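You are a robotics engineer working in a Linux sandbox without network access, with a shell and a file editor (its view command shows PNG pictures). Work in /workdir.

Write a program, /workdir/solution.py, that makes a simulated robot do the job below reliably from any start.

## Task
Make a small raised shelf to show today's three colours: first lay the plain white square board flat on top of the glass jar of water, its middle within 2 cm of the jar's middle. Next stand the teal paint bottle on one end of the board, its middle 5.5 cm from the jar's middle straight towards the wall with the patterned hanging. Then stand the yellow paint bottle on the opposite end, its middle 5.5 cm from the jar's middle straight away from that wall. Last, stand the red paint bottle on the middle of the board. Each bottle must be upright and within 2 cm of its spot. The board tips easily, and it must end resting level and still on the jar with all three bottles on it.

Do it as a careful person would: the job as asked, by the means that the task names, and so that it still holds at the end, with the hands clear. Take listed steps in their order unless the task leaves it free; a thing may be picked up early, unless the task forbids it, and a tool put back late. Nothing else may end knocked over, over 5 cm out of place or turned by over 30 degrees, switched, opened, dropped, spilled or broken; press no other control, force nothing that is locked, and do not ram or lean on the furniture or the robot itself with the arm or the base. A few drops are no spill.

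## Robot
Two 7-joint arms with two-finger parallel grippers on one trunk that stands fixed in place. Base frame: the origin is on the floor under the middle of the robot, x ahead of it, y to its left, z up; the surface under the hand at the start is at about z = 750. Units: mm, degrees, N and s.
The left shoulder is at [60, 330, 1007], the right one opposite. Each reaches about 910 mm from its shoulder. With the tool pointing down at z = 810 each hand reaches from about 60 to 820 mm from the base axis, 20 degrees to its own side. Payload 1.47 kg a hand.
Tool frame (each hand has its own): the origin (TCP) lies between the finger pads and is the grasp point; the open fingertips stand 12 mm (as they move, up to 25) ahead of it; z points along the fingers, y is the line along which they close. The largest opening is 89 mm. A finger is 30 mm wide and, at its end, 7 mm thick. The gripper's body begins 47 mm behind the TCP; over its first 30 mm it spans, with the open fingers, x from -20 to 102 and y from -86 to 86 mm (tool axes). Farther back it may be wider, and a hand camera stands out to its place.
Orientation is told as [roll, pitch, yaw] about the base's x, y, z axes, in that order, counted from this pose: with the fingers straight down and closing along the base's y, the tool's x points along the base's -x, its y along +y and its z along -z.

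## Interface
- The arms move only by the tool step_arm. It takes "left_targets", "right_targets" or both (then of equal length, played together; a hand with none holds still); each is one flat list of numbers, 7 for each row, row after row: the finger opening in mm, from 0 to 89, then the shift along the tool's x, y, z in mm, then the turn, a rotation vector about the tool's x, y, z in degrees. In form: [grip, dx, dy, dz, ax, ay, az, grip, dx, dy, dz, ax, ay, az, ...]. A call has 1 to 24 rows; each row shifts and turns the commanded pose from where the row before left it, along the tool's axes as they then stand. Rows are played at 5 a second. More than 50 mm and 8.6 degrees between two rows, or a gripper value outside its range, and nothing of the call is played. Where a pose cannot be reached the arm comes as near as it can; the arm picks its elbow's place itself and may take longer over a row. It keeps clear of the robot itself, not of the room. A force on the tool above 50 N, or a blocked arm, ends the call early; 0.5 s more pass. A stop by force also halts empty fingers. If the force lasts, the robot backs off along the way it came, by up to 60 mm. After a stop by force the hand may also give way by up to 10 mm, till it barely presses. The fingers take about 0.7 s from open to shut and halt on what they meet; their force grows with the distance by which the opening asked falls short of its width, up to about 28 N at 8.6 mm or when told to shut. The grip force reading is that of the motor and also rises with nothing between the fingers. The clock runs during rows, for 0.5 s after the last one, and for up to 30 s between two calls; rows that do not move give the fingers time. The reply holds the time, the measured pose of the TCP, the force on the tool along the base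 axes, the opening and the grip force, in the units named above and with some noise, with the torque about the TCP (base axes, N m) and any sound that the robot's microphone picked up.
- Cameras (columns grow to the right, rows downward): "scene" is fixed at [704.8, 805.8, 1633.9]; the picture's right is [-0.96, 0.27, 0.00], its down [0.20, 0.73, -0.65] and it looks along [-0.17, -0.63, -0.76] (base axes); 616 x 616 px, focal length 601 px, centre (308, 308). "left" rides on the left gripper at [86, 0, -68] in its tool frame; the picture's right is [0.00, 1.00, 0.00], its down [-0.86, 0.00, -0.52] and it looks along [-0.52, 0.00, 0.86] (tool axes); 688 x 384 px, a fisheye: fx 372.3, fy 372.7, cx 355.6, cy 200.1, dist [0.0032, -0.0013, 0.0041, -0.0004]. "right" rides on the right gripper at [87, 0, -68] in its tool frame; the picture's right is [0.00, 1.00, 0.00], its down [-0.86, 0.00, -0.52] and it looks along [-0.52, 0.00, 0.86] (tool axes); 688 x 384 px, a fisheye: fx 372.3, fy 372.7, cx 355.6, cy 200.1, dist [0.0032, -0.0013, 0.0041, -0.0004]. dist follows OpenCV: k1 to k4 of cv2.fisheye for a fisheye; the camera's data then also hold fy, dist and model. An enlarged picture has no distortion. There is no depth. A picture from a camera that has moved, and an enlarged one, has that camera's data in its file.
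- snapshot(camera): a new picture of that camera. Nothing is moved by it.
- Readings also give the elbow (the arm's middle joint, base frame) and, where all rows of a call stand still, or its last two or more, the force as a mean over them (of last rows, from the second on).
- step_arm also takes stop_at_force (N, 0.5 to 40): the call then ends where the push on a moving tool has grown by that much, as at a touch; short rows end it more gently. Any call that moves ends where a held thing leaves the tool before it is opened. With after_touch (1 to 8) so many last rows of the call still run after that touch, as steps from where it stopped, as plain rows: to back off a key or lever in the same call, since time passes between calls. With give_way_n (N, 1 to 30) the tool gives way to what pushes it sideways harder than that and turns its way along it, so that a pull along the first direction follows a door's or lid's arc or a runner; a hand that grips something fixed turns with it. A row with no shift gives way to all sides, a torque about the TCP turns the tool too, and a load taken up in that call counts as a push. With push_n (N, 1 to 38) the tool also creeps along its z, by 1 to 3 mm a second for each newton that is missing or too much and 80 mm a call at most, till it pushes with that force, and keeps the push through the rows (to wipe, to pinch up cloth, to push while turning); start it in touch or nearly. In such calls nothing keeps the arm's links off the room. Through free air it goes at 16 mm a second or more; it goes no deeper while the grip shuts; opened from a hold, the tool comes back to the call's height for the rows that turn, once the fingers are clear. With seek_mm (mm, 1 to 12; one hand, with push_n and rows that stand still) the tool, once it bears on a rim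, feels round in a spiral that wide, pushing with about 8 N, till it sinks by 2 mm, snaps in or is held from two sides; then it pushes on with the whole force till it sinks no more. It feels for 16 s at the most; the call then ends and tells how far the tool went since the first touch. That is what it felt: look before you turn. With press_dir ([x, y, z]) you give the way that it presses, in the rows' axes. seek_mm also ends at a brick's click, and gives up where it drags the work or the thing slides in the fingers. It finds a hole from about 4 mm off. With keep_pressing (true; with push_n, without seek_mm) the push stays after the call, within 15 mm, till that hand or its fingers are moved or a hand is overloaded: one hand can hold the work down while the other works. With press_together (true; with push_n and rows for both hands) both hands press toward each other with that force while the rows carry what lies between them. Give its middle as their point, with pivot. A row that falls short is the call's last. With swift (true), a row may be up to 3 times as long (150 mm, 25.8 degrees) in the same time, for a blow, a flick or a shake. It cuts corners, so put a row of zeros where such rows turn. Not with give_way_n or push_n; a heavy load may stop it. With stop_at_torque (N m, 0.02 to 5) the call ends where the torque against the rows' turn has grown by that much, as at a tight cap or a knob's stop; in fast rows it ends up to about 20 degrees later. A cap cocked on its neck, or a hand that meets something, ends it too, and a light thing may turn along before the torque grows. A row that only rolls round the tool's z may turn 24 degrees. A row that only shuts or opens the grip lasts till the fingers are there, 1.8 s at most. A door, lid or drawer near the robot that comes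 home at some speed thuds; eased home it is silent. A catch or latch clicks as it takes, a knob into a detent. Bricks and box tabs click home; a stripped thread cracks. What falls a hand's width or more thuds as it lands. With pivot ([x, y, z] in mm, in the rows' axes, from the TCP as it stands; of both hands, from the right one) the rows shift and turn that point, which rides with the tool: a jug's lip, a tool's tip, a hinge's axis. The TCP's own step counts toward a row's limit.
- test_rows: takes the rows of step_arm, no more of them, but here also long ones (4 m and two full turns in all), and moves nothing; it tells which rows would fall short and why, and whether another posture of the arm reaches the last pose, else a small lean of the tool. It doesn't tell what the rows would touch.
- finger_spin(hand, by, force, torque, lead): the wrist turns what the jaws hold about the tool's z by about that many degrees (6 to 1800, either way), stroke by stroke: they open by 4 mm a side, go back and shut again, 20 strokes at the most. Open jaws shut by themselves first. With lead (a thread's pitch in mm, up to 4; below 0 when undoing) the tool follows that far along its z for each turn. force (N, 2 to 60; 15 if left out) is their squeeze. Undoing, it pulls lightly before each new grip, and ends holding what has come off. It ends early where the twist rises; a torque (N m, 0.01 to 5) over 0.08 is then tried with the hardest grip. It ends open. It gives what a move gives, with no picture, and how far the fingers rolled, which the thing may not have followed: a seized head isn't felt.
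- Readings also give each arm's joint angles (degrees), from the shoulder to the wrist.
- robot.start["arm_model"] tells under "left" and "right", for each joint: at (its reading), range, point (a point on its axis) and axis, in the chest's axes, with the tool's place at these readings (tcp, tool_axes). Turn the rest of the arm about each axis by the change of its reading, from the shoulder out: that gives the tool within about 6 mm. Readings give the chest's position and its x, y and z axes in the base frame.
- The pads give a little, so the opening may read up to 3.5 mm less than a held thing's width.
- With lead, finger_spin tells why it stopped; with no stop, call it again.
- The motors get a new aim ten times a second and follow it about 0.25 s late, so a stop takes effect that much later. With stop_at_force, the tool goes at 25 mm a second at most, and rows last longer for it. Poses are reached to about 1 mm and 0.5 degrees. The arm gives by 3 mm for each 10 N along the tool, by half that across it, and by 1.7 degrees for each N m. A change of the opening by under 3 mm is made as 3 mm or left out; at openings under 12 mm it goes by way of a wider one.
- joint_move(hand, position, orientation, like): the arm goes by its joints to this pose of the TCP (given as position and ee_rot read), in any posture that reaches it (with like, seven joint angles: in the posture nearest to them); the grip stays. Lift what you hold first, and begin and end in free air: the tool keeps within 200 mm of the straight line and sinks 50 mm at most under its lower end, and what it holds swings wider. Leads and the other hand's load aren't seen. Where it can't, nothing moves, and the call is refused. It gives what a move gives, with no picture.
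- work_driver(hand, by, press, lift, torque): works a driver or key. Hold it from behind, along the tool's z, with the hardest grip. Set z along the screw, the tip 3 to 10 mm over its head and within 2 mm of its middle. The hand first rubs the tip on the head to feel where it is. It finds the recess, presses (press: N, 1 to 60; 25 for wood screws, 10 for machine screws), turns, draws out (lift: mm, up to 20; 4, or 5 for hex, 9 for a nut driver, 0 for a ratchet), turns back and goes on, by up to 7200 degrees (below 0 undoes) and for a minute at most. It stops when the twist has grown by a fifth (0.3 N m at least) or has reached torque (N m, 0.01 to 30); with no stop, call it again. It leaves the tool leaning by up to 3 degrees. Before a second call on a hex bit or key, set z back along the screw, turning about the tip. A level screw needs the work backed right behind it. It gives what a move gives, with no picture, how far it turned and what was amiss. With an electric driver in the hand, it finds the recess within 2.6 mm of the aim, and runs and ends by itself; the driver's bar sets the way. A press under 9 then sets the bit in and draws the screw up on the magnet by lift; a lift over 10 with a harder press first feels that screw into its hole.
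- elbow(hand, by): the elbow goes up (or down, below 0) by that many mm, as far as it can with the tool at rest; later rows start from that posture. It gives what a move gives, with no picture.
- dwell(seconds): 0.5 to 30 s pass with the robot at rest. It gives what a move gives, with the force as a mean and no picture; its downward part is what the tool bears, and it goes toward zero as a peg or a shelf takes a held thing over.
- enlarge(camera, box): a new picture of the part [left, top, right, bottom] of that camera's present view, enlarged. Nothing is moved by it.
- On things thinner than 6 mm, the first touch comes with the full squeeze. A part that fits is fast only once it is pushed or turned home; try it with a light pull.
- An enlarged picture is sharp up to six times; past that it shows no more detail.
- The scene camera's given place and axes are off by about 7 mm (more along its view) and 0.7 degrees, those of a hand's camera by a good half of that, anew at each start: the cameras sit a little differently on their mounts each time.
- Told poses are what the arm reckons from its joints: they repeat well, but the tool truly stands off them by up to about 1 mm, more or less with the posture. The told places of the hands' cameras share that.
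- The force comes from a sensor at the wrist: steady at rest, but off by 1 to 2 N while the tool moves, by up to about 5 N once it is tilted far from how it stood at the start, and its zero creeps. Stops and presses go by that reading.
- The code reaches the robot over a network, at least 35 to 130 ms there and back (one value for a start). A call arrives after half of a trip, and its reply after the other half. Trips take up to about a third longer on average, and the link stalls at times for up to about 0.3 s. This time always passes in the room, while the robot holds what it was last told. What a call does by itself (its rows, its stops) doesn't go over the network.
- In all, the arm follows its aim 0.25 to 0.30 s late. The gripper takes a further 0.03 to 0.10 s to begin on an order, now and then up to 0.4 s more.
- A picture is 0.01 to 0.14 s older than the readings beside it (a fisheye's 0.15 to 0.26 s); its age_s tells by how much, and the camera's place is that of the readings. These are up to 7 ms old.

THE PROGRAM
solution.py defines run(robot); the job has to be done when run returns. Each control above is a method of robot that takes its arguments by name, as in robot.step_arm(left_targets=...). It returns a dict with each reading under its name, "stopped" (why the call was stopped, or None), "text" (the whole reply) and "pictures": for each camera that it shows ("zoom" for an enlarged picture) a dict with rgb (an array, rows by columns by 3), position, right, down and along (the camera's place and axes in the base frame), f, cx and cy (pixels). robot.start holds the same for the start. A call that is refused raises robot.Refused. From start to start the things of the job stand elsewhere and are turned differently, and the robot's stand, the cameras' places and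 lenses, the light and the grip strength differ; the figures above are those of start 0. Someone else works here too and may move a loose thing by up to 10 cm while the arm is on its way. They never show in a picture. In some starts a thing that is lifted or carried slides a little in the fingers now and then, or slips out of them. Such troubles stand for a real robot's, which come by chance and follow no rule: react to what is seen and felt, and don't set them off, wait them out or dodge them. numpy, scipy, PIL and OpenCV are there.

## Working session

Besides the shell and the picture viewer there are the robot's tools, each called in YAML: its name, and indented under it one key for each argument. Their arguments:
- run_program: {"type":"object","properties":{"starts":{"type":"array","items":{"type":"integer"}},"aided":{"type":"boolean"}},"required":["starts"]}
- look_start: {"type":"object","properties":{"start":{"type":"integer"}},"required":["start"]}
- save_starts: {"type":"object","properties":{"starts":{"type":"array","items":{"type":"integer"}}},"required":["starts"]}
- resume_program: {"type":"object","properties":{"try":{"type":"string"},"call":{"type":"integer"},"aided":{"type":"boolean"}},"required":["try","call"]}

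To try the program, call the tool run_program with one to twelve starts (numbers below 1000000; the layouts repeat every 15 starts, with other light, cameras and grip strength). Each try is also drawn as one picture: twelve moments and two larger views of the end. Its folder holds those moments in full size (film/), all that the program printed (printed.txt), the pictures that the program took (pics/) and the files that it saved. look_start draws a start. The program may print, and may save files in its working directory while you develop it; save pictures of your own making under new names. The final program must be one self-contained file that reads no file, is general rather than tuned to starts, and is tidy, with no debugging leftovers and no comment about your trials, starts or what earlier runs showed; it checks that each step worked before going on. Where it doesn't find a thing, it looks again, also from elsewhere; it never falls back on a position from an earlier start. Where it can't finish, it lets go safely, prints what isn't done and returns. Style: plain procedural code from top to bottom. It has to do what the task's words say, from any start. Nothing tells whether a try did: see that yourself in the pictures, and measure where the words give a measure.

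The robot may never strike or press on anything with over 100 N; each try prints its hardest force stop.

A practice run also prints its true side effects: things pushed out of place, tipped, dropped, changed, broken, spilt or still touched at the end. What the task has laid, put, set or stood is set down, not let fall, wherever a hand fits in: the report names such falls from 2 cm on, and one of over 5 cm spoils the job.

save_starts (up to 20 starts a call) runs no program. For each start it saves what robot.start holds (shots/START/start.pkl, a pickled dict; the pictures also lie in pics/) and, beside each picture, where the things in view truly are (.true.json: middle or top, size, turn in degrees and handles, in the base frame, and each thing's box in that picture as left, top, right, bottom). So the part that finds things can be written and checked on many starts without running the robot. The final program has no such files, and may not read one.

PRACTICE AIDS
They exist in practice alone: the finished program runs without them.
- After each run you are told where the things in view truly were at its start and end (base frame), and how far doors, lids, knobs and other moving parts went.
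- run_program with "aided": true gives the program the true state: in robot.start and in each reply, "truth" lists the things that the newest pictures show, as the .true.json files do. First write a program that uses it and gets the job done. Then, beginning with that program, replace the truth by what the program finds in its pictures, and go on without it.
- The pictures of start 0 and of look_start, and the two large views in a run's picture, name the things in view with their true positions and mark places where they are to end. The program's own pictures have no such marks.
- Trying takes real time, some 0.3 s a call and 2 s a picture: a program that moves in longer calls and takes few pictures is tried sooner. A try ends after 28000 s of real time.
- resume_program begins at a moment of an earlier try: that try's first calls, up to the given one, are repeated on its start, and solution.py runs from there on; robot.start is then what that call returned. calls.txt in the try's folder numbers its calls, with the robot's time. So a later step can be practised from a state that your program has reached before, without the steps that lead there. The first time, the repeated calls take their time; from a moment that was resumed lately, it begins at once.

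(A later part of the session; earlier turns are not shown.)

```bash
cd /workdir && cat src/a_*.py src/b_*.py src/c_*.py
```

```text
"""Lay the white board on the water jar and stand three paint bottles on it.

The board is wider than the jaws, so it is slid part way over a free edge of
the table and pinched by its faces.  Units: mm, degrees, N; base frame.
"""
from itertools import combinations, product
from types import SimpleNamespace

import cv2
import numpy as np
from scipy import ndimage
from scipy.optimize import least_squares
from scipy.spatial.transform import Rotation

HANDS = ("left", "right")
SIDE = {"left": 1, "right": -1}
UP = np.array([0.0, 0.0, 1.0])
FINGERS_DOWN = np.diag([-1.0, 1.0, -1.0])

TABLE_Z = 750.0
BOARD_HALF, BOARD_THICK = 75.0, 4.0
JAR_RADIUS, JAR_HEIGHT = 38.0, 92.0
BOTTLE_RADIUS, BOTTLE_HEIGHT = 16.5, 98.0
BOARD_Z = TABLE_Z + BOARD_THICK / 2
SHELF_Z = TABLE_Z + JAR_HEIGHT + BOARD_THICK
CANVAS_Z, CLUTTER_Z = TABLE_Z + 15.0, TABLE_Z + 45.0

# How far from the jar's middle, towards the wall, each thing belongs.
SPOTS = {"board": 0.0, "teal": 55.0, "yellow": -55.0, "red": 0.0}
# The teal bottle stands alone at first. These few millimetres keep the board well from tipping then.
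LEEWAY = {"board": -5.0, "teal": -7.0, "yellow": -1.0, "red": -4.0}

world = SimpleNamespace()


class Trouble(Exception):
    """A step did not work; the text says which."""


# ---------------------------------------------------------------- geometry

def unit(v):
    return v / (np.linalg.norm(v, axis=-1, keepdims=True) + 1e-12)


def heading(angle):
    return np.array([np.cos(np.radians(angle)), np.sin(np.radians(angle)), 0.0])


def bearing(v):
    return np.degrees(np.arctan2(v[1], v[0]))


def at_height(p, z):
    return np.array([p[0], p[1], z], float)


def apart(a, b):
    return float(np.hypot(a[0] - b[0], a[1] - b[1]))


def lean_of(axis):
    return np.degrees(np.arccos(np.clip(axis[2], -1, 1)))


def turn(axis, angle):
    return Rotation.from_euler(axis, angle, degrees=True).as_matrix()


def aim(yaw, tilt, roll):
    """Tool axes with the fingers leaning by tilt towards yaw; roll 180 puts the camera on top."""
    return turn("z", yaw) @ turn("y", -tilt) @ FINGERS_DOWN @ turn("z", roll)


def moved(pose, way):
    return pose[0] + way, pose[1]


def between(a, b, share):
    """The pose that lies this share of the way from pose a to pose b."""
    swing = Rotation.from_matrix(np.swapaxes(a[1], -1, -2) @ b[1]).as_rotvec()
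    return a[0] + (b[0] - a[0]) * share, a[1] @ Rotation.from_rotvec(swing * share).as_matrix()


# ---------------------------------------------------------------- model of the arms

def forward(hand, joints):
    """Tool places, tool axes, joint points and joint axes for rows of joint angles."""
    model = world.arm_model[hand]
    rot = np.tile(np.array(world.reading["chest axes"], float).T, (len(joints), 1, 1))
    shift = np.tile(np.array(world.reading["chest position"], float), (len(joints), 1))
    points, axes = [], []
    for axis, point, angle in zip(unit(np.array(model["axis"])), np.array(model["point"]),
                                  np.radians(joints - model["at"]).T):
        points.append(rot @ point + shift)
        axes.append(rot @ axis)
        step = Rotation.from_rotvec(np.outer(angle, axis)).as_matrix()
        shift = points[-1] - rot @ step @ point
        rot = rot @ step
    return (rot @ np.array(model["tcp"]) + shift, rot @ np.array(model["tool_axes"]).T,
            np.stack(points, 1), np.stack(axes, 1))


def inverse(hand, places, rots, joints, rounds):
    """Joint angles near the given ones that reach the poses, and which of them do."""
    low, high = np.array(world.arm_model[hand]["range"]).T + [[3], [-3]]
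    for left in range(rounds, -1, -1):
        place, rot, points, axes = forward(hand, joints)
        miss = np.hstack([(places - place) / 300, Rotation.from_matrix(rots @ rot.transpose(0, 2, 1)).as_rotvec()])
        if left == 0:
            return joints, np.linalg.norm(miss, axis=1) < 0.01
        jacobian = np.concatenate([np.cross(axes, place[:, None] - points) / 300, axes], 2).transpose(0, 2, 1)
        ease = 0.08 * (left > 2) * ((low + high - 2 * joints) / (high - low)) ** 5
        miss -= (jacobian @ ease[..., None])[..., 0]
        pull = np.linalg.solve(jacobian @ jacobian.transpose(0, 2, 1) + 1e-3 * np.eye(6), miss[..., None])
        step = np.degrees((jacobian.transpose(0, 2, 1) @ pull)[..., 0] + ease)
        step *= np.minimum(1, 25 / (np.abs(step).max(1, keepdims=True) + 1e-9))
        joints = np.clip(joints + step, low, high)


def tip_length(opening):
    """How far the fingertips stand ahead of the TCP."""
    return np.interp(opening, [0, 25, 50, 70, 89], [25, 25, 23, 19, 12])


def hand_spheres(opening):
    """Spheres (x, y, z, radius) in the tool frame that cover the gripper; the first 16 are the finger ends."""
    tip, pad = tip_length(opening), opening / 2
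    spheres = [(x, s * (pad + r), tip - back, r) for s in (-1, 1) for x in (-10, 10)
               for back, r in ((5, 4.5), (15, 6), (27, 7), (39, 7))]
    for s in (-1, 1):
        spheres += [(0, s * (pad + 13), tip - 52, 14), (0, s * (pad + 28), tip - 75, 15),
                    (0, s * 34, -66, 21), (0, s * 24, -92, 30)]
    spheres += [(0, 0, -66, 21), (0, 0, -122, 45), (0, 0, -165, 48), (-36, 0, -102, 26),
                (87, 0, -78, 24), (60, 0, -108, 14)]
    return np.array(spheres, float)


def arm_spheres(hand, joints, opening):
    """Centres and radii of spheres over the gripper, the wrist, the forearm and the elbow, in this order."""
    place, rot, points, axes = forward(hand, joints)
    gripper = hand_spheres(opening)
    elbow, wrist = points[:, 3], points[:, 4]
    forearm = axes[:, 4] * ((elbow - wrist) * axes[:, 4]).sum(1, keepdims=True)
    links = [place - 205 * rot[..., 2], place - 245 * rot[..., 2]]
    links += [wrist + share * forearm for share in (0, 0.2, 0.4, 0.6, 0.8, 1)] + [elbow, points[:, 2]]
    centres = np.concatenate([place[:, None] + gripper[:, :3] @ rot.transpose(0, 2, 1), np.stack(links, 1)], 1)
    return centres, np.r_[gripper[:, 3], 50, 50, np.full(8, 62.0)]


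def post_gap(points, place, radius, top):
    """Distance from points to an upright cylinder."""
    out = np.hypot(points[..., 0] - place[0], points[..., 1] - place[1]) - radius
    over = points[..., 2] - top
    return np.where(out > 0, np.hypot(out, np.maximum(over, 0)), np.maximum(out, over))


def clearance(hand, joints, opening, posts, touching=False, clutter_z=CLUTTER_Z):
    """Least gap between the arm and the room, the robot and the posts; the links need more, the fingers less."""
    centres, radii = arm_spheres(hand, joints, opening)
    x, y, z = np.moveaxis(centres, -1, 0)
    gap = surface_gap(centres, clutter_z)
    if touching:
        gap[:, :16] = 1e3
    for post in posts:
        gap = np.minimum(gap, post_gap(centres, *post))
    plate = np.linalg.norm(np.maximum([np.abs(x - 20) - 150, np.abs(y) - 465, z - 742], 0), axis=0)
    gap = np.minimum(gap, np.minimum(plate, post_gap(centres, (-70, 0), 25, 2000)))
    for name in HANDS:
        part = slice(0, -4 if name == hand else None)
        gap[:, part] = np.minimum(gap[:, part], post_gap(centres[:, part], shoulder(name), 70, 1075))
    other = other_hand(hand)
    for centre, radius in zip(*spheres_now(other, 16)):
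        gap = np.minimum(gap, np.linalg.norm(centres - centre, axis=-1) - radius - 15)
    return ((gap - radii - 20 * (radii > 49)) * np.where(radii < 10, 2, 1)).min(1)


def spheres_now(hand, first=0):
    centres, radii = arm_spheres(hand, joints_of(hand)[None], world.reading[hand + "_width"])
    return centres[0, first:], radii[first:]


def shoulder(hand):
    return np.array(world.arm_model[hand]["point"][0]) + world.reading["chest position"]


def other_hand(hand):
    return HANDS[1 - HANDS.index(hand)]


def standing_posts(but=None):
    """The jar, the shelf and the bottles, as upright cylinders (place, radius, top)."""
    posts = [(foot + axis * height, BOTTLE_RADIUS, foot[2] + axis[2] * BOTTLE_HEIGHT + (1 - axis[2]) * BOTTLE_RADIUS)
             for paint, (foot, axis) in world.bottles.items() if paint != but
             for height in ((0,) if lean_of(axis) < 10 else (12, 49, 86))]
    if world.jar is not None:
        posts.append((world.jar, JAR_RADIUS, TABLE_Z + JAR_HEIGHT))
    if world.shelf is not None:
        posts.append((world.shelf[:3], BOARD_HALF * 2 ** 0.5, SHELF_Z))
    return posts


def rank_routes(hand, routes, opening, posts, joints=None, **allowance):
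    """Try each route (a list of tool poses) from several postures.

    Returns (cost, route number, first joints, last joints) for those that are clear, the best first.
    """
    if joints is None:
        seeds = [joints_of(hand)] + [
            np.array([SIDE[hand] * swing, lean, -SIDE[hand] * swing, 100, twist, bend, spin])
            for (swing, lean), (twist, bend), spin
            in product([(0, 10), (70, -30), (-70, 50)], [(0, 60), (90, 40), (-90, 40)], [-100, 100])]
    else:
        seeds = [joints]
    if not routes:
        return []
    places, rots = (np.array([[pose[part] for pose in route] for route in routes]) for part in (0, 1))
    in_reach = np.linalg.norm(places - 215 * rots[..., 2] - shoulder(hand), axis=-1).max(1) < 800
    if not in_reach.any():
        return []
    number = np.repeat(np.flatnonzero(in_reach), len(seeds))
    first = now = np.tile(seeds, (in_reach.sum(), 1))
    low, high = np.array(world.arm_model[hand]["range"]).T
    gap, slack, strain = (np.full(len(now), value) for value in (1e3, 1e3, 0.0))
    stages = [(0, 1.0)] + [(k, share) for k in range(1, len(routes[0])) for share in (0.25, 0.5, 0.75, 1.0)]
    for k, share in stages:
        ends = [(places[number, end], rots[number, end]) for end in (max(k - 1, 0), k)]
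        new, good = inverse(hand, *between(*ends, share), now, 8 if k else 40)
        if k:
            good &= np.abs(new - now).max(1) < 70
        else:
            first = new
        gap = np.minimum(gap, clearance(hand, new, opening, posts, **allowance))
        slack = np.minimum(slack, np.minimum(np.minimum(new - low, high - new).min(1), new[:, 3] - 38))
        points = forward(hand, new)[2]
        strain = np.maximum(strain, np.maximum(1150 - points[:, 3, 2], 0) / 150
                            + np.maximum(12 - np.abs(new[:, 5]), 0) / 15)
        good &= (gap > 4) & (slack > -8)
        number, first, now, gap, slack, strain = (v[good] for v in (number, first, new, gap, slack, strain))
        if not len(number):
            return []
    cost = (40 / (np.minimum(gap, 50) + 3) + np.maximum(25 - slack, 0) / 10 + strain
            + np.abs(first - joints_of(hand)).sum(1) / 400)
    return [(cost[i], number[i], first[i], now[i]) for i in np.argsort(cost)]


# ---------------------------------------------------------------- moving

def note(reply):
    world.reading.update(reply)
    return reply


def joints_of(hand):
    return np.array(world.reading[hand + "_joint angles"], float)


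def pose_of(hand):
    rot = Rotation.from_euler("xyz", world.reading[hand + "_ee_rot"], degrees=True).as_matrix()
    return np.array(world.reading[hand + "_position"], float), rot @ FINGERS_DOWN


def rows_through(hand, poses, step, swing=7.0):
    """Rows that lead straight from pose to pose, beginning where the hand stands."""
    rows, last = [], pose_of(hand)
    for pose in poses:
        way = pose[0] - last[0]
        twist = Rotation.from_matrix(last[1].T @ pose[1]).as_rotvec(degrees=True)
        count = int(max(np.linalg.norm(way) / step, np.linalg.norm(twist) / swing)) + 1
        for k in range(count):
            rows.append([world.opening[hand], *between(last, pose, k / count)[1].T @ way / count, *twist / count])
        last = pose
    return rows


def targets(hand, rows):
    return {hand + "_targets": [float(value) for row in rows for value in row]}


def glide(hand, poses, step=35.0, **options):
    """Move straight through the poses; returns why the move stopped early, or None."""
    rows = rows_through(hand, poses, step) + [[world.opening[hand]] + [0] * 6]
    for start in range(0, len(rows), 24):
        reply = note(world.robot.step_arm(**targets(hand, rows[start:start + 24]), **options))
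        if reply["stopped"]:
            return reply["stopped"]
    return None


def shift(hand, way, step=25.0, **options):
    return glide(hand, [moved(pose_of(hand), way)], step, **options)


def approach(hand, poses, force):
    """Move slowly through the poses, ready to stop at a touch; tells whether the hand got through."""
    for pose in poses:
        last = None
        while glide(hand, [pose], 15, stop_at_force=force):
            print('  touch', (pose_of(hand)[0] - pose[0]).round(1), world.reading[hand + "_wrist_force"])  # DBG
            if last is not None and np.linalg.norm(pose_of(hand)[0] - last) < 5:
                return False
            last = pose_of(hand)[0]
    return True


def feel_down(hand, height, force):
    """Lower the hand till it bears on something, which is expected with the TCP at this height."""
    last = None
    for _ in range(5):
        if not shift(hand, (height - 8 - pose_of(hand)[0][2]) * UP, 2.0, stop_at_force=force):
            return False
        now = pose_of(hand)[0][2]
        print('  felt', round(now - height, 1), world.reading[hand + "_wrist_force"])  # DBG
        if now < height + 3 or (last is not None and last - now < 1.5):
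            return True
        last = now
    return False


def set_fingers(hand, *openings):
    """Go through these openings, one row each, and return the width that is reached."""
    if openings == (world.opening[hand],):
        return world.reading[hand + "_width"]
    world.opening[hand] = openings[-1]
    rows = [[opening] + [0] * 6 for opening in openings + openings[-1:]]
    note(world.robot.step_arm(**targets(hand, rows)))
    return world.reading[hand + "_width"]


def can_glide(hand, poses):
    rows = rows_through(hand, poses, 400.0, 60.0)
    return "fall short" not in world.robot.test_rows(**targets(hand, rows))["text"]


def swing_to(hand, pose, joints):
    """Go by the joints to a pose in free air, if the way there is clear."""
    way = np.linspace(joints_of(hand), joints, 24)
    gaps = clearance(hand, way, world.opening[hand], standing_posts())
    if gaps.min() < min(25, gaps[0] - 2, gaps[-1] - 2):
        return False
    orientation = Rotation.from_matrix(pose[1] @ FINGERS_DOWN).as_euler("xyz", degrees=True)
    try:
        note(world.robot.joint_move(hand=hand, position=pose[0].tolist(), orientation=orientation.tolist(),
                                    like=joints.tolist()))
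    except world.robot.Refused as e:
        print('refused', e)  # DBG
        return False
    return np.linalg.norm(pose_of(hand)[0] - pose[0]) < 10


def enter_route(hand, routes, ranking):
    """Bring the hand to the head of the best route that the robot can follow; returns its number."""
    for attempt in range(2):
        tried = []
        for cost, number, joints, _ in ranking:
            if len(tried) == 8:
                break
            if any(number == n and np.abs(joints - q).max() < 30 for n, q in tried):
                continue
            tried.append((number, joints))
            route = routes[number]
            if swing_to(hand, route[0], joints) and (len(route) == 1 or can_glide(hand, route[1:])):
                print('enter', hand, number, round(cost, 2), np.round(joints), 'tries', attempt, len(tried))  # DBG
                return number
        if attempt == 0 and ranking:
            park(hand, by_detour=False)
    return None


def park(hand, by_detour=True):
    """Fold the hand away, high up before its own shoulder."""
    place = at_height(shoulder(hand), 1090) + [290, 90 * SIDE[hand], 0]
    if np.linalg.norm(pose_of(hand)[0] - place) < 20:
        return
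    routes = [[(place, aim(15 * SIDE[hand], 10, roll))] for roll in (90, 135, 180, 225, 270)]
    for _ in range(3 if by_detour else 1):
        for _, number, joints, _ in rank_routes(hand, routes, world.opening[hand], standing_posts())[:20]:
            if swing_to(hand, routes[number][0], joints):
                return
        here = pose_of(hand)[0]
        shift(hand, 70 * UP + 0.2 * (place - here), stop_at_force=15)



def take_hold(hand, name, point, direction):
    """Note a point and a direction of the held thing in the tool's frame."""
    place, rot = pose_of(hand)
    world.held = SimpleNamespace(hand=hand, name=name, point=(point - place) @ rot, direction=direction @ rot)


def held_thing(hand):
    place, rot = pose_of(hand)
    return place + rot @ world.held.point, rot @ world.held.direction


def check_hold(hand):
    if world.reading[hand + "_width"] < (1.5 if world.held.name == "board" else 18):
        name, world.held = world.held.name, None
        raise Trouble(f"the {name} slipped out of the fingers")


def carry(hand, poses, step, **options):
    stopped = glide(hand, poses, step, **options)
    if stopped:
        print('carry stopped', stopped, world.reading[hand + "_width"], pose_of(hand)[0], world.reading["clock"])  # DBG
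        rest()
    check_hold(hand)
    if stopped:
        raise Trouble(f"the {world.held.name} could not be carried on")


def let_go(hand, *openings):
    set_fingers(hand, *openings)
    world.held = None


# ---------------------------------------------------------------- cameras

def make_view(camera, picture):
    """A picture with its camera's data, and for each pixel how far it can see before an arm is in the way."""
    view = SimpleNamespace(
        camera=camera, rgb=picture["rgb"][..., :3].astype(np.float32), dist=picture.get("dist"),
        told_eye=np.array(picture["position"], float),
        told_axes=Rotation.from_matrix(np.column_stack([picture[k] for k in ("right", "down", "along")])).as_matrix(),
        focal=np.array([picture["f"], picture.get("fy", picture["f"])]),
        centre=np.array([picture["cx"], picture["cy"]]) - 0.5)
    view.whiteness, view.shares = np.log(view.rgb.min(2) + 15), {}
    correct(view)
    view.sight = np.pad(np.full(np.array(view.rgb.shape[:2]) - 2, 5000, np.float32), 1)
    for hand in HANDS:
        centres, radii = spheres_now(hand)
        ahead = (radii < 16) & (np.linalg.norm(centres - view.eye, axis=1) > 60) | (hand != camera)
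        view = behind_spheres(view, centres[ahead], 1.15 * radii[ahead] + 4)
    return view


def all_rays(view):
    rows, columns = view.rgb.shape[:2]
    return rays_of(view, np.stack(np.meshgrid(np.arange(columns), np.arange(rows)), -1)).astype(np.float32)


def behind_spheres(view, centres, radii):
    """A copy of the view in which these spheres hide what lies behind them."""
    rays, sight = all_rays(view), view.sight.copy()
    for way, radius in zip((centres - view.eye).astype(np.float32), radii):
        reach = np.linalg.norm(way)
        sight[(rays @ way > np.sqrt(max(reach ** 2 - radius ** 2, 0))) & (sight > reach)] = reach
    return SimpleNamespace(**{**vars(view), "sight": sight})


def behind_board(view, board):
    """A copy of the view in which the board hides what lies behind it."""
    rays = all_rays(view)
    reach = (board[2] - view.eye[2]) / (rays[..., 2] + 1e-6)
    hit = (reach > 0) & (square_gap(view.eye + reach[..., None] * rays, board) < 8)
    sight = np.where(hit, np.minimum(view.sight, reach - 10), view.sight)
    return SimpleNamespace(**{**vars(view), "sight": sight.astype(np.float32)})


def correct(view):
    """Apply what is known of how the camera sits on its mount."""
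    error = world.mount_error[view.camera]
    view.eye = view.told_eye + view.told_axes @ error[:3]
    view.axes = view.told_axes @ Rotation.from_rotvec(error[3:], degrees=True).as_matrix()


def snap(camera):
    return make_view(camera, world.robot.snapshot(camera=camera)["pictures"][camera])


def zoom_on(place, half):
    """An enlarged part of the scene camera's picture around the place, as a list of one view or of none."""
    scene = world.scene
    middle, size = pixels_of(scene, place), np.array(scene.rgb.shape[1::-1])
    if (middle < 0).any() or (middle > size).any():
        return []
    span = int(min(2 * half * scene.focal[0] / np.linalg.norm(place - scene.eye), size.min()))
    corner = np.clip(middle - span / 2, 0, size - span).astype(int)
    reply = world.robot.enlarge(camera="scene", box=[*corner.tolist(), *(corner + span).tolist()])
    return [make_view("scene", reply["pictures"]["zoom"])]


def bent(view, angle):
    return angle * np.polyval([*view.dist[::-1], 1], angle ** 2)


def pixels_of(view, points):
    local = (points - view.eye) @ view.axes
    if view.dist is None:
        flat = local[..., :2] / np.maximum(local[..., 2:], 1e-3)
    else:
        radius = np.linalg.norm(local[..., :2], axis=-1, keepdims=True) + 1e-9
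        flat = local[..., :2] / radius * bent(view, np.minimum(np.arctan2(radius, local[..., 2:]), 1.5))
    return view.centre + view.focal * flat


def rays_of(view, pixels):
    flat = (pixels - view.centre) / view.focal
    radius = np.linalg.norm(flat, axis=-1, keepdims=True) + 1e-9
    angle = np.arctan(radius) if view.dist is None else 2 * radius - bent(view, radius)
    return np.concatenate([flat / radius * np.sin(angle), np.cos(angle)], -1) @ view.axes.T


def sample(view, image, points, blend=cv2.INTER_LINEAR):
    """Values of an image of this view at points of the room; 0 outside the picture."""
    pixels = pixels_of(view, points).astype(np.float32).reshape(-1, points.shape[-2], 2)
    return cv2.remap(image, pixels, None, blend).reshape(points.shape[:-1] + image.shape[2:])


def shows(view, points, steepness=-1.0):
    """Which points are in the picture, not hidden, and looked down on at least this steeply (a sine)."""
    way = view.eye - points
    reach = np.linalg.norm(way, axis=-1)
    return (sample(view, view.sight, points, cv2.INTER_NEAREST) > reach) & (way[..., 2] > steepness * reach)


def level_grid(centre, half, cell, z, yaw=0.0):
    """A square of points at height z; the first index runs along yaw, the second to its left."""
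    steps = np.arange(-half, half + cell / 2, cell)
    return at_height(centre, z) + steps[:, None, None] * heading(yaw) + steps[None, :, None] * heading(yaw + 90)


def view_pose(hand, eye, target, spin):
    """The tool pose whose camera looks from eye at target, with the fingers on the side of bearing spin."""
    along = unit(target - eye)
    right = unit(np.cross(heading(spin), along))
    offset, axes = world.mount[hand]
    rot = np.column_stack([right, np.cross(along, right), along]) @ axes.T
    return eye - rot @ offset, rot


def features(view):
    """SIFT features of the picture and of its copy laid flat on the table: [(rays, descriptors)] * 2."""
    grey = cv2.createCLAHE(3.0, (8, 8)).apply(view.rgb.mean(2).astype(np.uint8))
    grid = level_grid((650, 0), 600, 1.5, TABLE_Z)
    found = []
    for image, mask in ((grey, view.sight > 3000), (sample(view, grey, grid), shows(view, grid, 0.45))):
        mask = cv2.erode(mask.astype(np.uint8), np.ones((13, 13), np.uint8))
        keys, descriptors = cv2.SIFT_create(1500, contrastThreshold=0.02, enable_precise_upscale=True
                                            ).detectAndCompute(image, mask)
        pixels = np.array([key.pt for key in keys]).reshape(-1, 2)
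        if image is grey:
            rays = rays_of(view, pixels)
        else:
            rays = unit(grid[0, 0] + 1.5 * pixels[:, ::-1] @ np.eye(2, 3) - view.eye)
        found.append((rays, unit(descriptors) if keys else np.zeros((0, 128))))
    return found


def meet(eye_a, ray_a, eye_b, ray_b):
    """Where pairs of rays come nearest, by what angle (radians) they miss, and the nearer range."""
    normal, base = np.cross(ray_a, ray_b), eye_b - eye_a
    size = (normal ** 2).sum(-1) + 1e-9
    range_a = (np.cross(base, ray_b) * normal).sum(-1) / size
    range_b = (np.cross(base, ray_a) * normal).sum(-1) / size
    point = (eye_a + ray_a * range_a[:, None] + eye_b + ray_b * range_b[:, None]) / 2
    miss = (base * normal).sum(-1) / np.sqrt(size * (range_a ** 2 + range_b ** 2 + 1))
    return point, miss, np.minimum(range_a, range_b)


def match_views(views):
    """Pairs of rays that show the same feature: their view numbers and their directions in the camera's axes."""
    found = [features(view) for view in views]
    numbers, directions = [], []
    for (a, b), kind in product(combinations(range(len(views)), 2), range(2)):
        (rays_a, keys_a), (rays_b, keys_b) = found[a][kind], found[b][kind]
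        base = views[b].eye - views[a].eye
        if min(len(rays_a), len(rays_b)) < 10 or np.linalg.norm(base) < 80:
            continue
        unlike = np.sqrt(np.maximum(2 - 2 * keys_a @ keys_b.T, 0))
        unlike[np.abs(unit(np.cross(rays_a, base)) @ rays_b.T) > 0.06] = 0.8
        best, two = unlike.argmin(1), np.partition(unlike, 1, axis=1)[:, :2]
        _, miss, reach = meet(views[a].eye, rays_a, views[b].eye, rays_b[best])
        good = ((two[:, 0] < 0.7 * two[:, 1]) & (two[:, 0] < 0.45) & (unlike.argmin(0)[best] == np.arange(len(best)))
                & (np.abs(miss) < 0.04) & (reach > 150) & (reach < 1600))
        for i in np.flatnonzero(good)[:200]:
            numbers.append((a, b))
            directions.append((rays_a[i] @ views[a].axes, rays_b[best[i]] @ views[b].axes))
    return np.array(numbers), np.array(directions)


def calibrate(views):
    """Find each camera's mounting error from features that the views share; returns those features' places."""
    numbers, directions = match_views(views)
    if len(numbers) < 100:
        raise Trouble("the pictures share too few features")
    cameras = list(world.mount_error)
    spread = np.array([[7] * 3 + [0.7] * 3 if name == "scene" else [4] * 3 + [0.4] * 3 for name in cameras]).ravel()

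    def triangulate(errors):
        world.mount_error.update(zip(cameras, errors.reshape(-1, 6)))
        for view in views:
            correct(view)
        eyes = np.array([view.eye for view in views])[numbers]
        rays = (np.array([view.axes for view in views])[numbers] @ directions[..., None])[..., 0]
        return meet(eyes[:, 0], rays[:, 0], eyes[:, 1], rays[:, 1])

    errors = np.zeros(len(spread))
    for scale in (0.01, 0.003, 0.001):
        errors = least_squares(lambda e: np.r_[triangulate(e)[1] / scale, e / spread], errors,
                               loss="cauchy", x_scale=spread, max_nfev=15).x
    points, miss, _ = triangulate(errors)
    return points[np.abs(miss) < 0.002]


def find_wall(points):
    """The level direction towards the upright plane that bears most features, and its distance; or None."""
    high = points[points[:, 2] > TABLE_Z + 60]
    count, normal, distance = 0, None, 0
    for yaw in range(-180, 180):
        counts = np.convolve(np.histogram(high @ heading(yaw), np.arange(400, 2000, 10))[0], np.ones(5), "same")
        if counts.max() > count:
            count, normal, distance = counts.max(), heading(yaw), 405 + 10 * counts.argmax()
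    if count < 60:
        return None
    for _ in range(3):
        inliers = high[np.abs(high @ normal - distance) < 45]
        spread, axes = np.linalg.eigh(np.cov(inliers[:, :2].T))
        normal = at_height(axes[:, 0] * np.sign(axes[:, 0] @ normal[:2]), 0)
        distance = np.median(inliers @ normal)
    print('wall', count, len(high), np.sqrt(spread).round())  # DBG
    return (normal, distance) if spread[1] > 100 ** 2 else None
```

```bash
cd /workdir && cat src/d_*.py src/e_*.py src/f_*.py
```

```text
# ---------------------------------------------------------------- the table

def blur(image, sigma):
    return cv2.GaussianBlur(image, (0, 0), sigma)


def warmth(view):
    """Log of red over blue: high on wood, about 0 on the board and low on glass."""
    return np.log((view.rgb[..., 0] + 6) / (view.rgb[..., 2] + 6))


def median_seen(views, images, grid, steepness=0.45):
    """For each point the median of what the views show there (NaN if none does), and how many do."""
    seen = np.array([shows(view, grid, steepness) for view in views])
    values = np.sort(np.where(seen, [sample(v, image, grid) for v, image in zip(views, images)], np.nan), 0)
    count = seen.sum(0)
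    return np.take_along_axis(values, np.maximum(count - 1, 0)[None] // 2, 0)[0], count


def grain_agreement(views, grid):
    """How well the views' fine textures agree on the grid: high on the table top, about 0 beside it."""
    total, squares, count = np.zeros((3,) + grid.shape[:2], np.float32)
    for view in views:
        seen = cv2.erode(shows(view, grid, 0.5).astype(np.uint8), np.ones((9, 9), np.uint8))
        light = np.log(sample(view, blur(view.rgb.mean(2), 0.7), grid) + 8)
        grain = blur(light, 1) - blur(light, 3)
        grain *= seen / np.sqrt(blur(grain ** 2, 4) + 1e-5)
        total, squares, count = total + grain, squares + grain ** 2, count + seen
    return blur(total ** 2 - squares, 4) / blur(count * (count - 1) + 0.01, 4), count


def sharpen_edge(views, middle, inward, half_length):
    """Shift and turn a guessed table edge to where the views from over the table see a step in brightness."""
    views = [view for view in views if (view.eye - middle) @ heading(inward) > 0] or views
    along = np.linspace(-half_length, half_length, 80)[:, None]
    across = np.arange(-30.0, 56.0)[:, None, None]
    lights = [np.log(view.rgb.mean(2) + 8) for view in views]
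    best = (0, middle, inward)
    for yaw in inward + np.arange(-4, 4.1, 0.25):
        points = middle + along * heading(yaw + 90) + across * heading(yaw)
        strength = np.zeros(len(across) - 4)
        for view, light in zip(views, lights):
            seen = shows(view, points, 0.45).all(0)
            if seen.sum() > 25:
                light = sample(view, light, points)[:, seen]
                strength += np.abs(np.median(light[4:] - light[:-4], 1)) * seen.sum()
        if strength.max() > best[0]:
            best = (strength.max(), middle + across[strength.argmax() + 2, 0] * heading(yaw), yaw)
    return best[1:]


def map_table(views):
    """Find the table's front edge, its right end, the open bay beside that end, and the colour of its wood."""
    yaw = bearing(world.wallward)
    grid = level_grid((600, 0), 700, 2, TABLE_Z, yaw)
    agreement, count = grain_agreement(views, grid)
    warm = median_seen(views, [warmth(view) for view in views], grid)[0]
    known = (count >= 3) & (grid[..., 0] > 185)
    world.wood = float(np.median(warm[known & (agreement > 0.5)]))
    wooden = warm > 0.62 * world.wood
    top = np.where(known & wooden, np.clip(agreement - 0.25, -0.2, 0.2), 0)
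    corners = cv2.boxFilter(top, -1, (200, 130), anchor=(0, 0), borderType=cv2.BORDER_CONSTANT)
    corners -= np.roll(cv2.boxFilter(top, -1, (200, 20), anchor=(0, 0), borderType=cv2.BORDER_CONSTANT), 20, 0) / 2
    corners -= np.roll(cv2.boxFilter(top, -1, (40, 130), anchor=(0, 0), borderType=cv2.BORDER_CONSTANT), 40, 1) / 2
    row, column = np.unravel_index(corners.argmax(), corners.shape)
    print('corner', corners.max().round(3), round(world.wood, 2))  # DBG
    if corners.max() < 0.12:
        raise Trouble("the table's edges were not found")
    corner = grid[row, column]
    front, yaw = sharpen_edge(views, corner + 330 * heading(yaw + 90), yaw, 300)
    end, _ = sharpen_edge(views, corner + 150 * heading(yaw), yaw + 90, 130)
    world.wallward, world.leftward = heading(yaw), heading(yaw + 90)
    world.corner = at_height((front @ world.wallward) * world.wallward + (end @ world.leftward) * world.leftward, TABLE_Z)
    bay = (blur(agreement, 3) > 0.35) | ~wooden
    blocked = (bay & known)[row + 75:, max(column - 125, 0):column - 15].mean(1) > 0.3
    world.bay_depth = 140 + 2 * int(np.argmax(np.r_[blocked, True]))


def off_table(points, margin=0):
    """Which points lie before the table's front edge or over the bay, these being moved in by the margin."""
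    depth, width = np.moveaxis(table_axes(points), -1, 0)
    return (depth < margin) | ((width < margin) & (depth < world.bay_depth))


def map_clutter(views):
    """Map what lies on the table apart from the things of the job; what was not seen counts as clutter."""
    cells = level_grid(world.corner, 1100, 4, TABLE_Z, bearing(world.wallward))
    centres = np.vstack([world.jar + np.outer([15, 46, 77], UP), bottle_spheres(None)[0]])
    views = [behind_spheres(view, centres, np.where(np.arange(len(centres)) < 3, 46, 24)) for view in views]
    warm = median_seen(views, [warmth(view) for view in views], cells)[0]
    bare = (warm > 0.62 * world.wood) | (square_gap(cells, world.board) < 12)
    for place, radius, top in standing_posts():
        bare |= post_gap(cells, place, radius, top) < np.where(np.isnan(warm), 45, 14)
    clutter = ~off_table(cells, 10) & ~(bare & (table_axes(cells)[..., 1] >= 0))
    world.to_clutter = 4 * ndimage.distance_transform_edt(~ndimage.binary_opening(clutter, np.ones((2, 2))))
    world.to_table = 4 * ndimage.distance_transform_edt(off_table(cells))


def table_point(depth, width):
    return world.corner + np.multiply.outer(depth, world.wallward) + np.multiply.outer(width, world.leftward)


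def table_axes(points):
    """How far points lie behind the table's front edge and to the left of its right end."""
    return (points - world.corner) @ np.column_stack([world.wallward, world.leftward])


def cell_value(field, points):
    index = np.moveaxis(table_axes(points) + 1100, -1, 0) / 4
    return ndimage.map_coordinates(field, index, order=1, mode="nearest")


def surface_gap(centres, clutter_z):
    """Distance from an arm's spheres to the table, the wall and the clutter (taken as taller for the links)."""
    z = centres[..., 2]
    if world.to_table is None:
        return np.minimum(z - 880, 850 - centres[..., 0])
    tops = TABLE_Z + (clutter_z - TABLE_Z) * np.repeat([1, 1.7, 3.9], [z.shape[1] - 10, 4, 6])
    gap = world.wall_distance - 40 - centres @ world.wallward
    for field, top in ((world.to_table, TABLE_Z), (world.to_clutter, tops)):
        gap = np.minimum(gap, np.hypot(cell_value(field, centres), np.maximum(z - top, 0)))
    return gap


# ---------------------------------------------------------------- finding the things

PAINTS = {"teal": ((0.16, 0.66, 0.73), 0.31), "yellow": ((0.79, 0.61, 0.03), 0.13), "red": ((0.98, 0.12, 0.17), 0.24)}


def outline_contrast(view, image, points, tangents, outward, probe):
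    """Image value just inside minus just outside the outlines (one a row), and a weight for each point.

    The weight is 0 for a hidden point, and less for a far one or where the outline is seen end on.
    """
    across = np.cross(tangents, unit(points - view.eye))
    out = unit(across) * probe * np.sign((outward * across).sum(-1, keepdims=True))
    inner, outer = sample(view, image, np.stack([points - out, points + out]))
    weight = np.minimum(1, 2 * np.linalg.norm(across, axis=-1)) * min(1, 450 / np.linalg.norm(points[0, 0] - view.eye))
    return inner - outer, weight * (shows(view, points - out) & shows(view, points + out))


def cylinder_outline(view, feet, axes, radius, low, high, solid):
    """Points, tangents and outward directions of the outlines of solid cylinders or of bands around them."""
    way = view.eye - feet
    level = (way * axes).sum(-1, keepdims=True)
    facing = way - level * axes
    limit = np.arccos(np.minimum(radius / (np.linalg.norm(facing, axis=-1, keepdims=True) + 1e-6), 1))
    facing = unit(facing + 1e-6)[:, None]
    sideways = np.cross(axes[:, None], facing)
    share = np.tile(np.linspace(-0.9, 0.9, 12), 2)
    far_side = np.repeat(np.hstack([level < low, level > high]) & solid, 12, axis=1)
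    spans = np.where(far_side, np.pi - limit, limit)
    angles = np.hstack([np.pi * far_side + spans * share, limit * np.repeat([1, -1], 12)])[..., None]
    heights = np.r_[np.repeat([low, high], 12), (low + high + share * (high - low)) / 2]
    radial = np.cos(angles) * facing + np.sin(angles) * sideways
    tangents = np.cos(angles) * sideways - np.sin(angles) * facing
    tangents[:, :24] *= spans[..., None]
    tangents[:, 24:] = axes[:, None]
    ends = np.repeat([-1, 1, 0, 0], 12)[:, None]
    outward = axes[:, None] * ends + radial * (solid | (ends == 0))
    return feet[:, None] + axes[:, None] * heights[:, None] + radius * radial, tangents, outward


def mean_seen(parts, least):
    """Weighted mean of the contrasts of several outlines; less weight than least counts against it."""
    return sum((step * seen).sum(1) for step, seen in parts) / np.maximum(sum(s.sum(1) for _, s in parts), least)


def climb(score, start, steps):
    """Search around start, in ever finer steps, for the values with the best score(values, probe)."""
    moves = np.array(list(product(*[(0, -step, step) if step else (0,) for step in steps])))
    best = np.array(start, float)
    for scale, probe in ((1, 5), (0.5, 3), (0.25, 2), (0.1, 1.5)):
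        for _ in range(8):
            choice = score(best + scale * moves, probe).argmax()
            best = best + scale * moves[choice]
            if choice == 0:
                break
    return score(best[None], 3)[0], best


def peaks(field, grid, count, size):
    """The places of the highest local maxima of a field over the table."""
    field = np.nan_to_num(field) * ~off_table(grid, -25)
    rows, columns = np.nonzero((field == ndimage.maximum_filter(field, size)) & (field > 0))
    places = []
    for k in np.argsort(-field[rows, columns]):
        if all(apart(grid[rows[k], columns[k]], place) > 20 for place in places):
            places.append(grid[rows[k], columns[k]])
        if len(places) == count:
            break
    return places


def nearest_views(views, place, count=4):
    """The views that show this place from nearest by."""
    showing = [view for view in views if shows(view, level_grid(place, 60, 30, place[2])).mean() > 0.3]
    return sorted(showing or views, key=lambda view: np.linalg.norm(view.eye - place))[:count]


def search_grid(z, near):
    return level_grid((620, 0), 700, 4, z) if near is None else level_grid(near, 200, 4, z)


def fit_board(views, guess, steps):
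    """Fit a level square (x, y, z, yaw) to the views; the score is about 1 for the plain board."""
    views = nearest_views(views, np.array(guess[:3]))
    blues = [view.rgb[..., 2] / np.percentile(view.rgb[..., 2], 99) for view in views]
    side, share = np.repeat(np.arange(4) * 90, 14), np.tile(np.linspace(-68, 68, 14), 4)

    def score(values, probe):
        angles = np.radians(values[:, 3:] + side)
        normals = np.stack([np.cos(angles), np.sin(angles), 0 * angles], -1)
        tangents = np.cross(UP, normals)
        rim = values[:, None, :3] + BOARD_HALF * normals + share[:, None] * tangents
        parts = []
        for view, blue in zip(views, blues):
            points = rim - UP * BOARD_THICK / 2 * np.sign(((view.eye - rim) * normals).sum(-1, keepdims=True))
            step, seen = outline_contrast(view, blue, points, tangents, normals + points - rim, probe)
            parts.append((np.tanh(step / 0.5) / 0.8, seen * (unit(view.eye - rim)[..., 2] > 0.3)))
        return mean_seen(parts, 14)

    return climb(score, guess, steps)


def find_board(views, heights, near=None):
    """The plain square board as (x, y, z, yaw), lying level at one of these heights; or None."""
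    pales = [(np.abs(warmth(v)) < 0.35) & (v.rgb.min(2) > 0.5 * np.percentile(v.rgb.max(2), 97)) for v in views]
    best = (0.6, None)
    for z in heights:
        grid = search_grid(z, near)
        pale = median_seen(views, [mask.astype(np.float32) for mask in pales], grid, 0.3)[0]
        plain = cv2.boxFilter(np.nan_to_num(pale, nan=0.6), -1, (25, 25)) - 0.75
        for place, yaw in product(peaks(blur(plain, 3), grid, 5, 15), (0, 30, 60)):
            score, board = fit_board(views, [*place, yaw], (8, 8, 0, 8))
            inside = np.nan_to_num(pale, nan=1)[square_gap(grid, board) < -10]
            if score > best[0] and inside.size and inside.mean() > 0.93 - 0.2 * (z > CLUTTER_Z):
                best = (score, board)
    print('board', np.round(best[0], 2), best[1])  # DBG
    return best[1]


def square_gap(points, board):
    """Level distance from points to the board's outline; below 0 inside."""
    local = np.abs((points - board[:3]) @ turn("z", board[3])[:, :2]) - BOARD_HALF
    return np.linalg.norm(np.maximum(local, 0), axis=-1) + np.minimum(local.max(-1), 0)


def jar_score(views):
    """A score for places of the jar: the glass is cooler in colour than wood, and darker or lighter than the rest."""
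    images = [np.dstack([-warmth(view), np.log(view.rgb.mean(2) + 10)]) for view in views]

    def score(feet, probe):
        parts = []
        for view, image in zip(views, images):
            outline = cylinder_outline(view, feet, 0 * feet + UP, JAR_RADIUS, 1, JAR_HEIGHT - 1, True)
            step, seen = outline_contrast(view, image, *outline, probe)
            parts.append((np.clip(step[..., 0], 0, 1) + 0.5 * np.minimum(np.abs(step[..., 1]), 0.4), seen))
        return mean_seen(parts, 14)

    return score


def find_jar(views, near=None):
    """The middle of the jar's foot, or None; it takes less to confirm it where it was last seen."""
    grid = search_grid(TABLE_Z, near)[::2, ::2]
    rough, field = jar_score(views), np.zeros(grid.shape[:2])
    for row, on_table in enumerate(~off_table(grid)):
        if on_table.any():
            field[row, on_table] = rough(grid[row, on_table], 7)
    best = (0.6, None)
    for place in peaks(field, grid, 6, 5):
        score, foot = climb(jar_score(nearest_views(views, place + JAR_HEIGHT / 2 * UP)), place, (6, 6, 0))
        print('   jar?', round(score, 2), foot[:2])  # DBG
        score += 0.25 * (world.jar is not None and apart(foot, world.jar) < 10)
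        best = max(best, (score, foot), key=lambda fit: fit[0])
    print('jar', round(best[0], 2))  # DBG
    return best[1]


def paint_share(view, paint):
    """How much of each pixel has the colour of this paint."""
    if paint not in view.shares:
        colour, spread = PAINTS[paint]
        unlike = np.linalg.norm(unit(view.rgb + 2) - colour, axis=-1)
        lit = np.clip(view.rgb.max(2) / 12 - 1.5, 0, 1)
        view.shares[paint] = (lit * np.clip(1.4 - unlike / spread, 0, 1)).astype(np.float32)
    return view.shares[paint]


def bottle_spheres(but):
    """Centres and radii of spheres that cover the bottles which stand or lie about, except this one."""
    centres = [foot + height * axis for paint, (foot, axis) in world.bottles.items() if paint != but
               for height in range(13, 90, 18)]
    return np.reshape(centres, (-1, 3)), np.full(len(centres), BOTTLE_RADIUS + 4)


def bottle_match(views, paint, feet, axes, probe):
    """How well bottles at these places match the views: by their band of colour, and by their white cap and label."""
    bands, whites = [], []
    for view in views:
        axis = unit(axes.mean(0))
        aslant = np.clip(4 * np.linalg.norm(np.cross(unit(view.eye - feet.mean(0) - 50 * axis), axis)) - 1, 0, 1)
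        outline = cylinder_outline(view, feet, axes, BOTTLE_RADIUS, 35, 73, False)
        step, seen = outline_contrast(view, paint_share(view, paint), *outline, probe)
        bands.append((step, seen * aslant))
        for shape, weight in (((14, 75, BOTTLE_HEIGHT, True), 1), ((BOTTLE_RADIUS, 5, 35, False), aslant)):
            step, seen = outline_contrast(view, view.whiteness, *cylinder_outline(view, feet, axes, *shape), probe)
            whites.append((np.clip(step, 0, 1), seen * weight))
    return mean_seen(bands, 12), mean_seen(whites, 12)


def bottle_score(views, paint, feet, axes, probe):
    band, white = bottle_match(views, paint, feet, axes, probe)
    return band * (0.5 + 0.7 * white)


def foot_and_axis(values):
    """Feet and axes of bottles told by (x, y, z of the middle, yaw, lean towards yaw)."""
    axes = Rotation.from_euler("yz", values[..., [4, 3]], degrees=True).apply(UP)
    return values[..., :3] - BOTTLE_HEIGHT / 2 * axes, axes


def fit_bottle(views, paint, guess, steps):
    views = nearest_views(views, np.array(guess[:3]))
    return climb(lambda values, probe: bottle_score(views, paint, *foot_and_axis(values), probe), guess, steps)


def confirm_bottle(views, paint, foot, axis):
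    """How far the bottle is from where it was thought to be, seen even from straight above; None if it is gone."""
    def score(shifts, probe):
        return sum(bottle_match(views, paint, foot + shifts, 0 * shifts + axis, probe))

    match, error = climb(score, np.zeros(3), (4, 4, 0))
    print('confirm', paint, round(match, 2), error)  # DBG
    return error if match > 0.6 and np.linalg.norm(error) < 9 else None


def fit_held_bottle(views, paint, pose, axis):
    """The foot and the axis of a bottle between the pads, where it may have slid and swung from this axis; or None."""
    views = [behind_spheres(view, *bottle_spheres(paint)) for view in views]
    place, across = pose[0], pose[1][:, 1]
    expected = unit(axis - (axis @ across) * across)

    def bottles(values):
        axes = Rotation.from_rotvec(np.outer(values[:, 2], across), degrees=True).apply(expected)
        return place + values[:, :1] * np.cross(across, axes) - values[:, 1:2] * axes + values[:, 3:] * across, axes

    def score(values, probe):
        return bottle_score(views, paint, *bottles(values), probe)

    grid = np.array(list(product(range(-30, 31, 6), range(30, 130, 6), range(-32, 33, 8), [0])), float)
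    fits = [climb(score, grid[k], (3, 3, 4, 2)) for k in np.argsort(-score(grid, 6))[:3]]
    match, values = max(fits, key=lambda fit: fit[0])
    print('in hand', paint, round(match, 2), values)  # DBG
    feet, axes = bottles(values[None] * [1, 1, 1, 0])
    return (feet[0], axes[0]) if match > 0.3 else None


def find_bottle(views, paint, near=None):
    """The bottle's foot and axis, whether it stands or lies on the table or stands on the shelf; or None."""
    views = [behind_spheres(view, *bottle_spheres(paint)) for view in views]
    shares = [paint_share(view, paint) for view in views]
    score, best = 0, None
    for base, lean in ((TABLE_Z, 0), (SHELF_Z, 0), (TABLE_Z, 90)):
        grid = search_grid(base + (BOTTLE_RADIUS if lean else BOTTLE_HEIGHT / 2), near)
        seen = [shows(view, grid).astype(np.float32) for view in views]
        field = sum(sample(v, share, grid) * s for v, share, s in zip(views, shares, seen)) / (sum(seen) + 0.5)
        for place, yaw in product(peaks(blur(field, 2) - 0.15, grid, 3, 9), range(0, 360, 45) if lean else [0]):
            fit = fit_bottle(views, paint, [*place, yaw, lean], (6, 6, 0, 12 * (lean > 0), 0))
            score, best = max((score, best), fit, key=lambda fit: fit[0])
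        if score > 0.45 and base == SHELF_Z:
            break
    if best is not None and best[4]:
        score, best = fit_bottle(views, paint, best, (4, 4, 5, 6, 5))
    print(paint, np.round(score, 2), best)  # DBG
    return foot_and_axis(best) if score > 0.25 else None


# ---------------------------------------------------------------- looking

SURVEY = [((370, 300, 1230), (400, 250, 750), 180), ((640, 260, 1230), (720, 230, 750), 180),
          ((480, 30, 1230), (560, 100, 750), 100), ((300, 330, 1200), (650, 200, 750), 25),
          ((380, 120, 1180), (1000, 120, 880), 0), ((400, 320, 1130), (1000, 200, 880), 5)]


def survey(extra):
    """Look over the table and the wall with both hands, from places shifted by extra; returns the views."""
    views = []
    for hand in HANDS:
        park(hand)
    for hand in HANDS:
        mirror = np.array([1.0, SIDE[hand], 1.0])
        set_fingers(hand, 89)
        for eye, target, spin in SURVEY:
            routes = [[view_pose(hand, mirror * eye + extra, mirror * target + 3 * extra, SIDE[hand] * spin + more)]
                      for more in (0, -15, 15)]
            if enter_route(hand, routes, rank_routes(hand, routes, 89, standing_posts())) is not None:
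                rest()
                views.append(snap(hand))
        if world.jar is not None:
            watch(hand, at_height(world.jar, SHELF_Z), 25, world.leftward)
            rest()
            views.append(snap(hand))
        park(hand)
    return views


def rest():
    note(world.robot.dwell(seconds=0.5))


def hidden_share(hand, eye, place, paint):
    """How much of a bottle's room around the place the other arm and the other bottles hide from this eye."""
    centres, radii = map(np.concatenate, zip(spheres_now(other_hand(hand)), bottle_spheres(paint)))
    ways = place + np.array(list(product((-15, 15), (-15, 15), (-40, -15, 15, 40)))) - eye
    along = (centres - eye) @ unit(ways).T
    near = ((centres - eye) ** 2).sum(1)[:, None] - along ** 2 < radii[:, None] ** 2
    return (near & (along < np.linalg.norm(ways, axis=1))).any(0).mean()


def watch(hand, place, slope, along=UP, paint=None):
    """Bring the hand's camera to where it looks down on the place at this slope, at best along the given line."""
    offset, axes = world.mount[hand]
    routes, costs = [], []
    for yaw, spin in product(range(0, 360, 20), (0, 90, 180, 270)):
        camera = aim(yaw, 90 - slope, spin)
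        eye, rot = place - (330 + slope) * camera[:, 2], camera @ axes.T
        routes.append([(eye - rot @ offset, rot)])
        costs.append(6 * hidden_share(hand, eye, place, paint) - 1.5 * abs(heading(yaw) @ along))
    posts = [(foot, radius + 40, top + 30) for foot, radius, top in standing_posts()]
    enter_route(hand, routes, sorted(rank_routes(hand, routes, 89, posts), key=lambda r: r[0] + costs[r[1]]))
    set_fingers(hand, 89)


def glance(place, half=170):
    """New views of the place from every camera that faces it."""
    rest()
    views = zoom_on(place, half)
    for hand in HANDS:
        tcp, rot = pose_of(hand)
        offset, axes = world.mount[hand]
        way = (place - tcp - rot @ offset) @ rot @ axes
        if np.linalg.norm(way) < 700 and abs(way[0]) < 1.2 * way[2] and abs(way[1]) < 0.7 * way[2]:
            views.append(snap(hand))
    dbg_views(views)  # DBG
    return views


def need(found, name):
    if found is None:
        raise Trouble(f"the {name} was not found")
    return found


def locate_things(views):
    """Find the jar, the board and the three bottles anywhere in these views."""
    world.board = need(find_board(views, (BOARD_Z, SHELF_Z - BOARD_THICK / 2)), "board")
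    world.shelf = world.board if world.board[2] > CLUTTER_Z else None
    world.jar = need(find_jar([behind_board(view, world.board) for view in views], world.shelf), "jar")
    world.bottles = {paint: need(find_bottle(views, paint), paint + " bottle") for paint in PAINTS}
    dbg_state()  # DBG
    map_clutter(views)


def study_room():
    """Calibrate the cameras, find the wall and the table's edges, and locate the things."""
    views = []
    for extra in ((0, 0, 0), (-30, 50, 0), (-30, -50, 0)):
        earlier, views = views, survey(np.array(extra))
        rest()
        world.scene = snap("scene")
        try:
            if world.corner is None:
                points = calibrate(earlier + views + [world.scene])
                world.wallward, world.wall_distance = need(find_wall(points), "wall with the hanging")
                map_table(earlier + views)
            return locate_things(views)
        except Trouble as trouble:
            print(f"Looking again: {trouble}.")
    raise Trouble("the things could not be found from anywhere")
```

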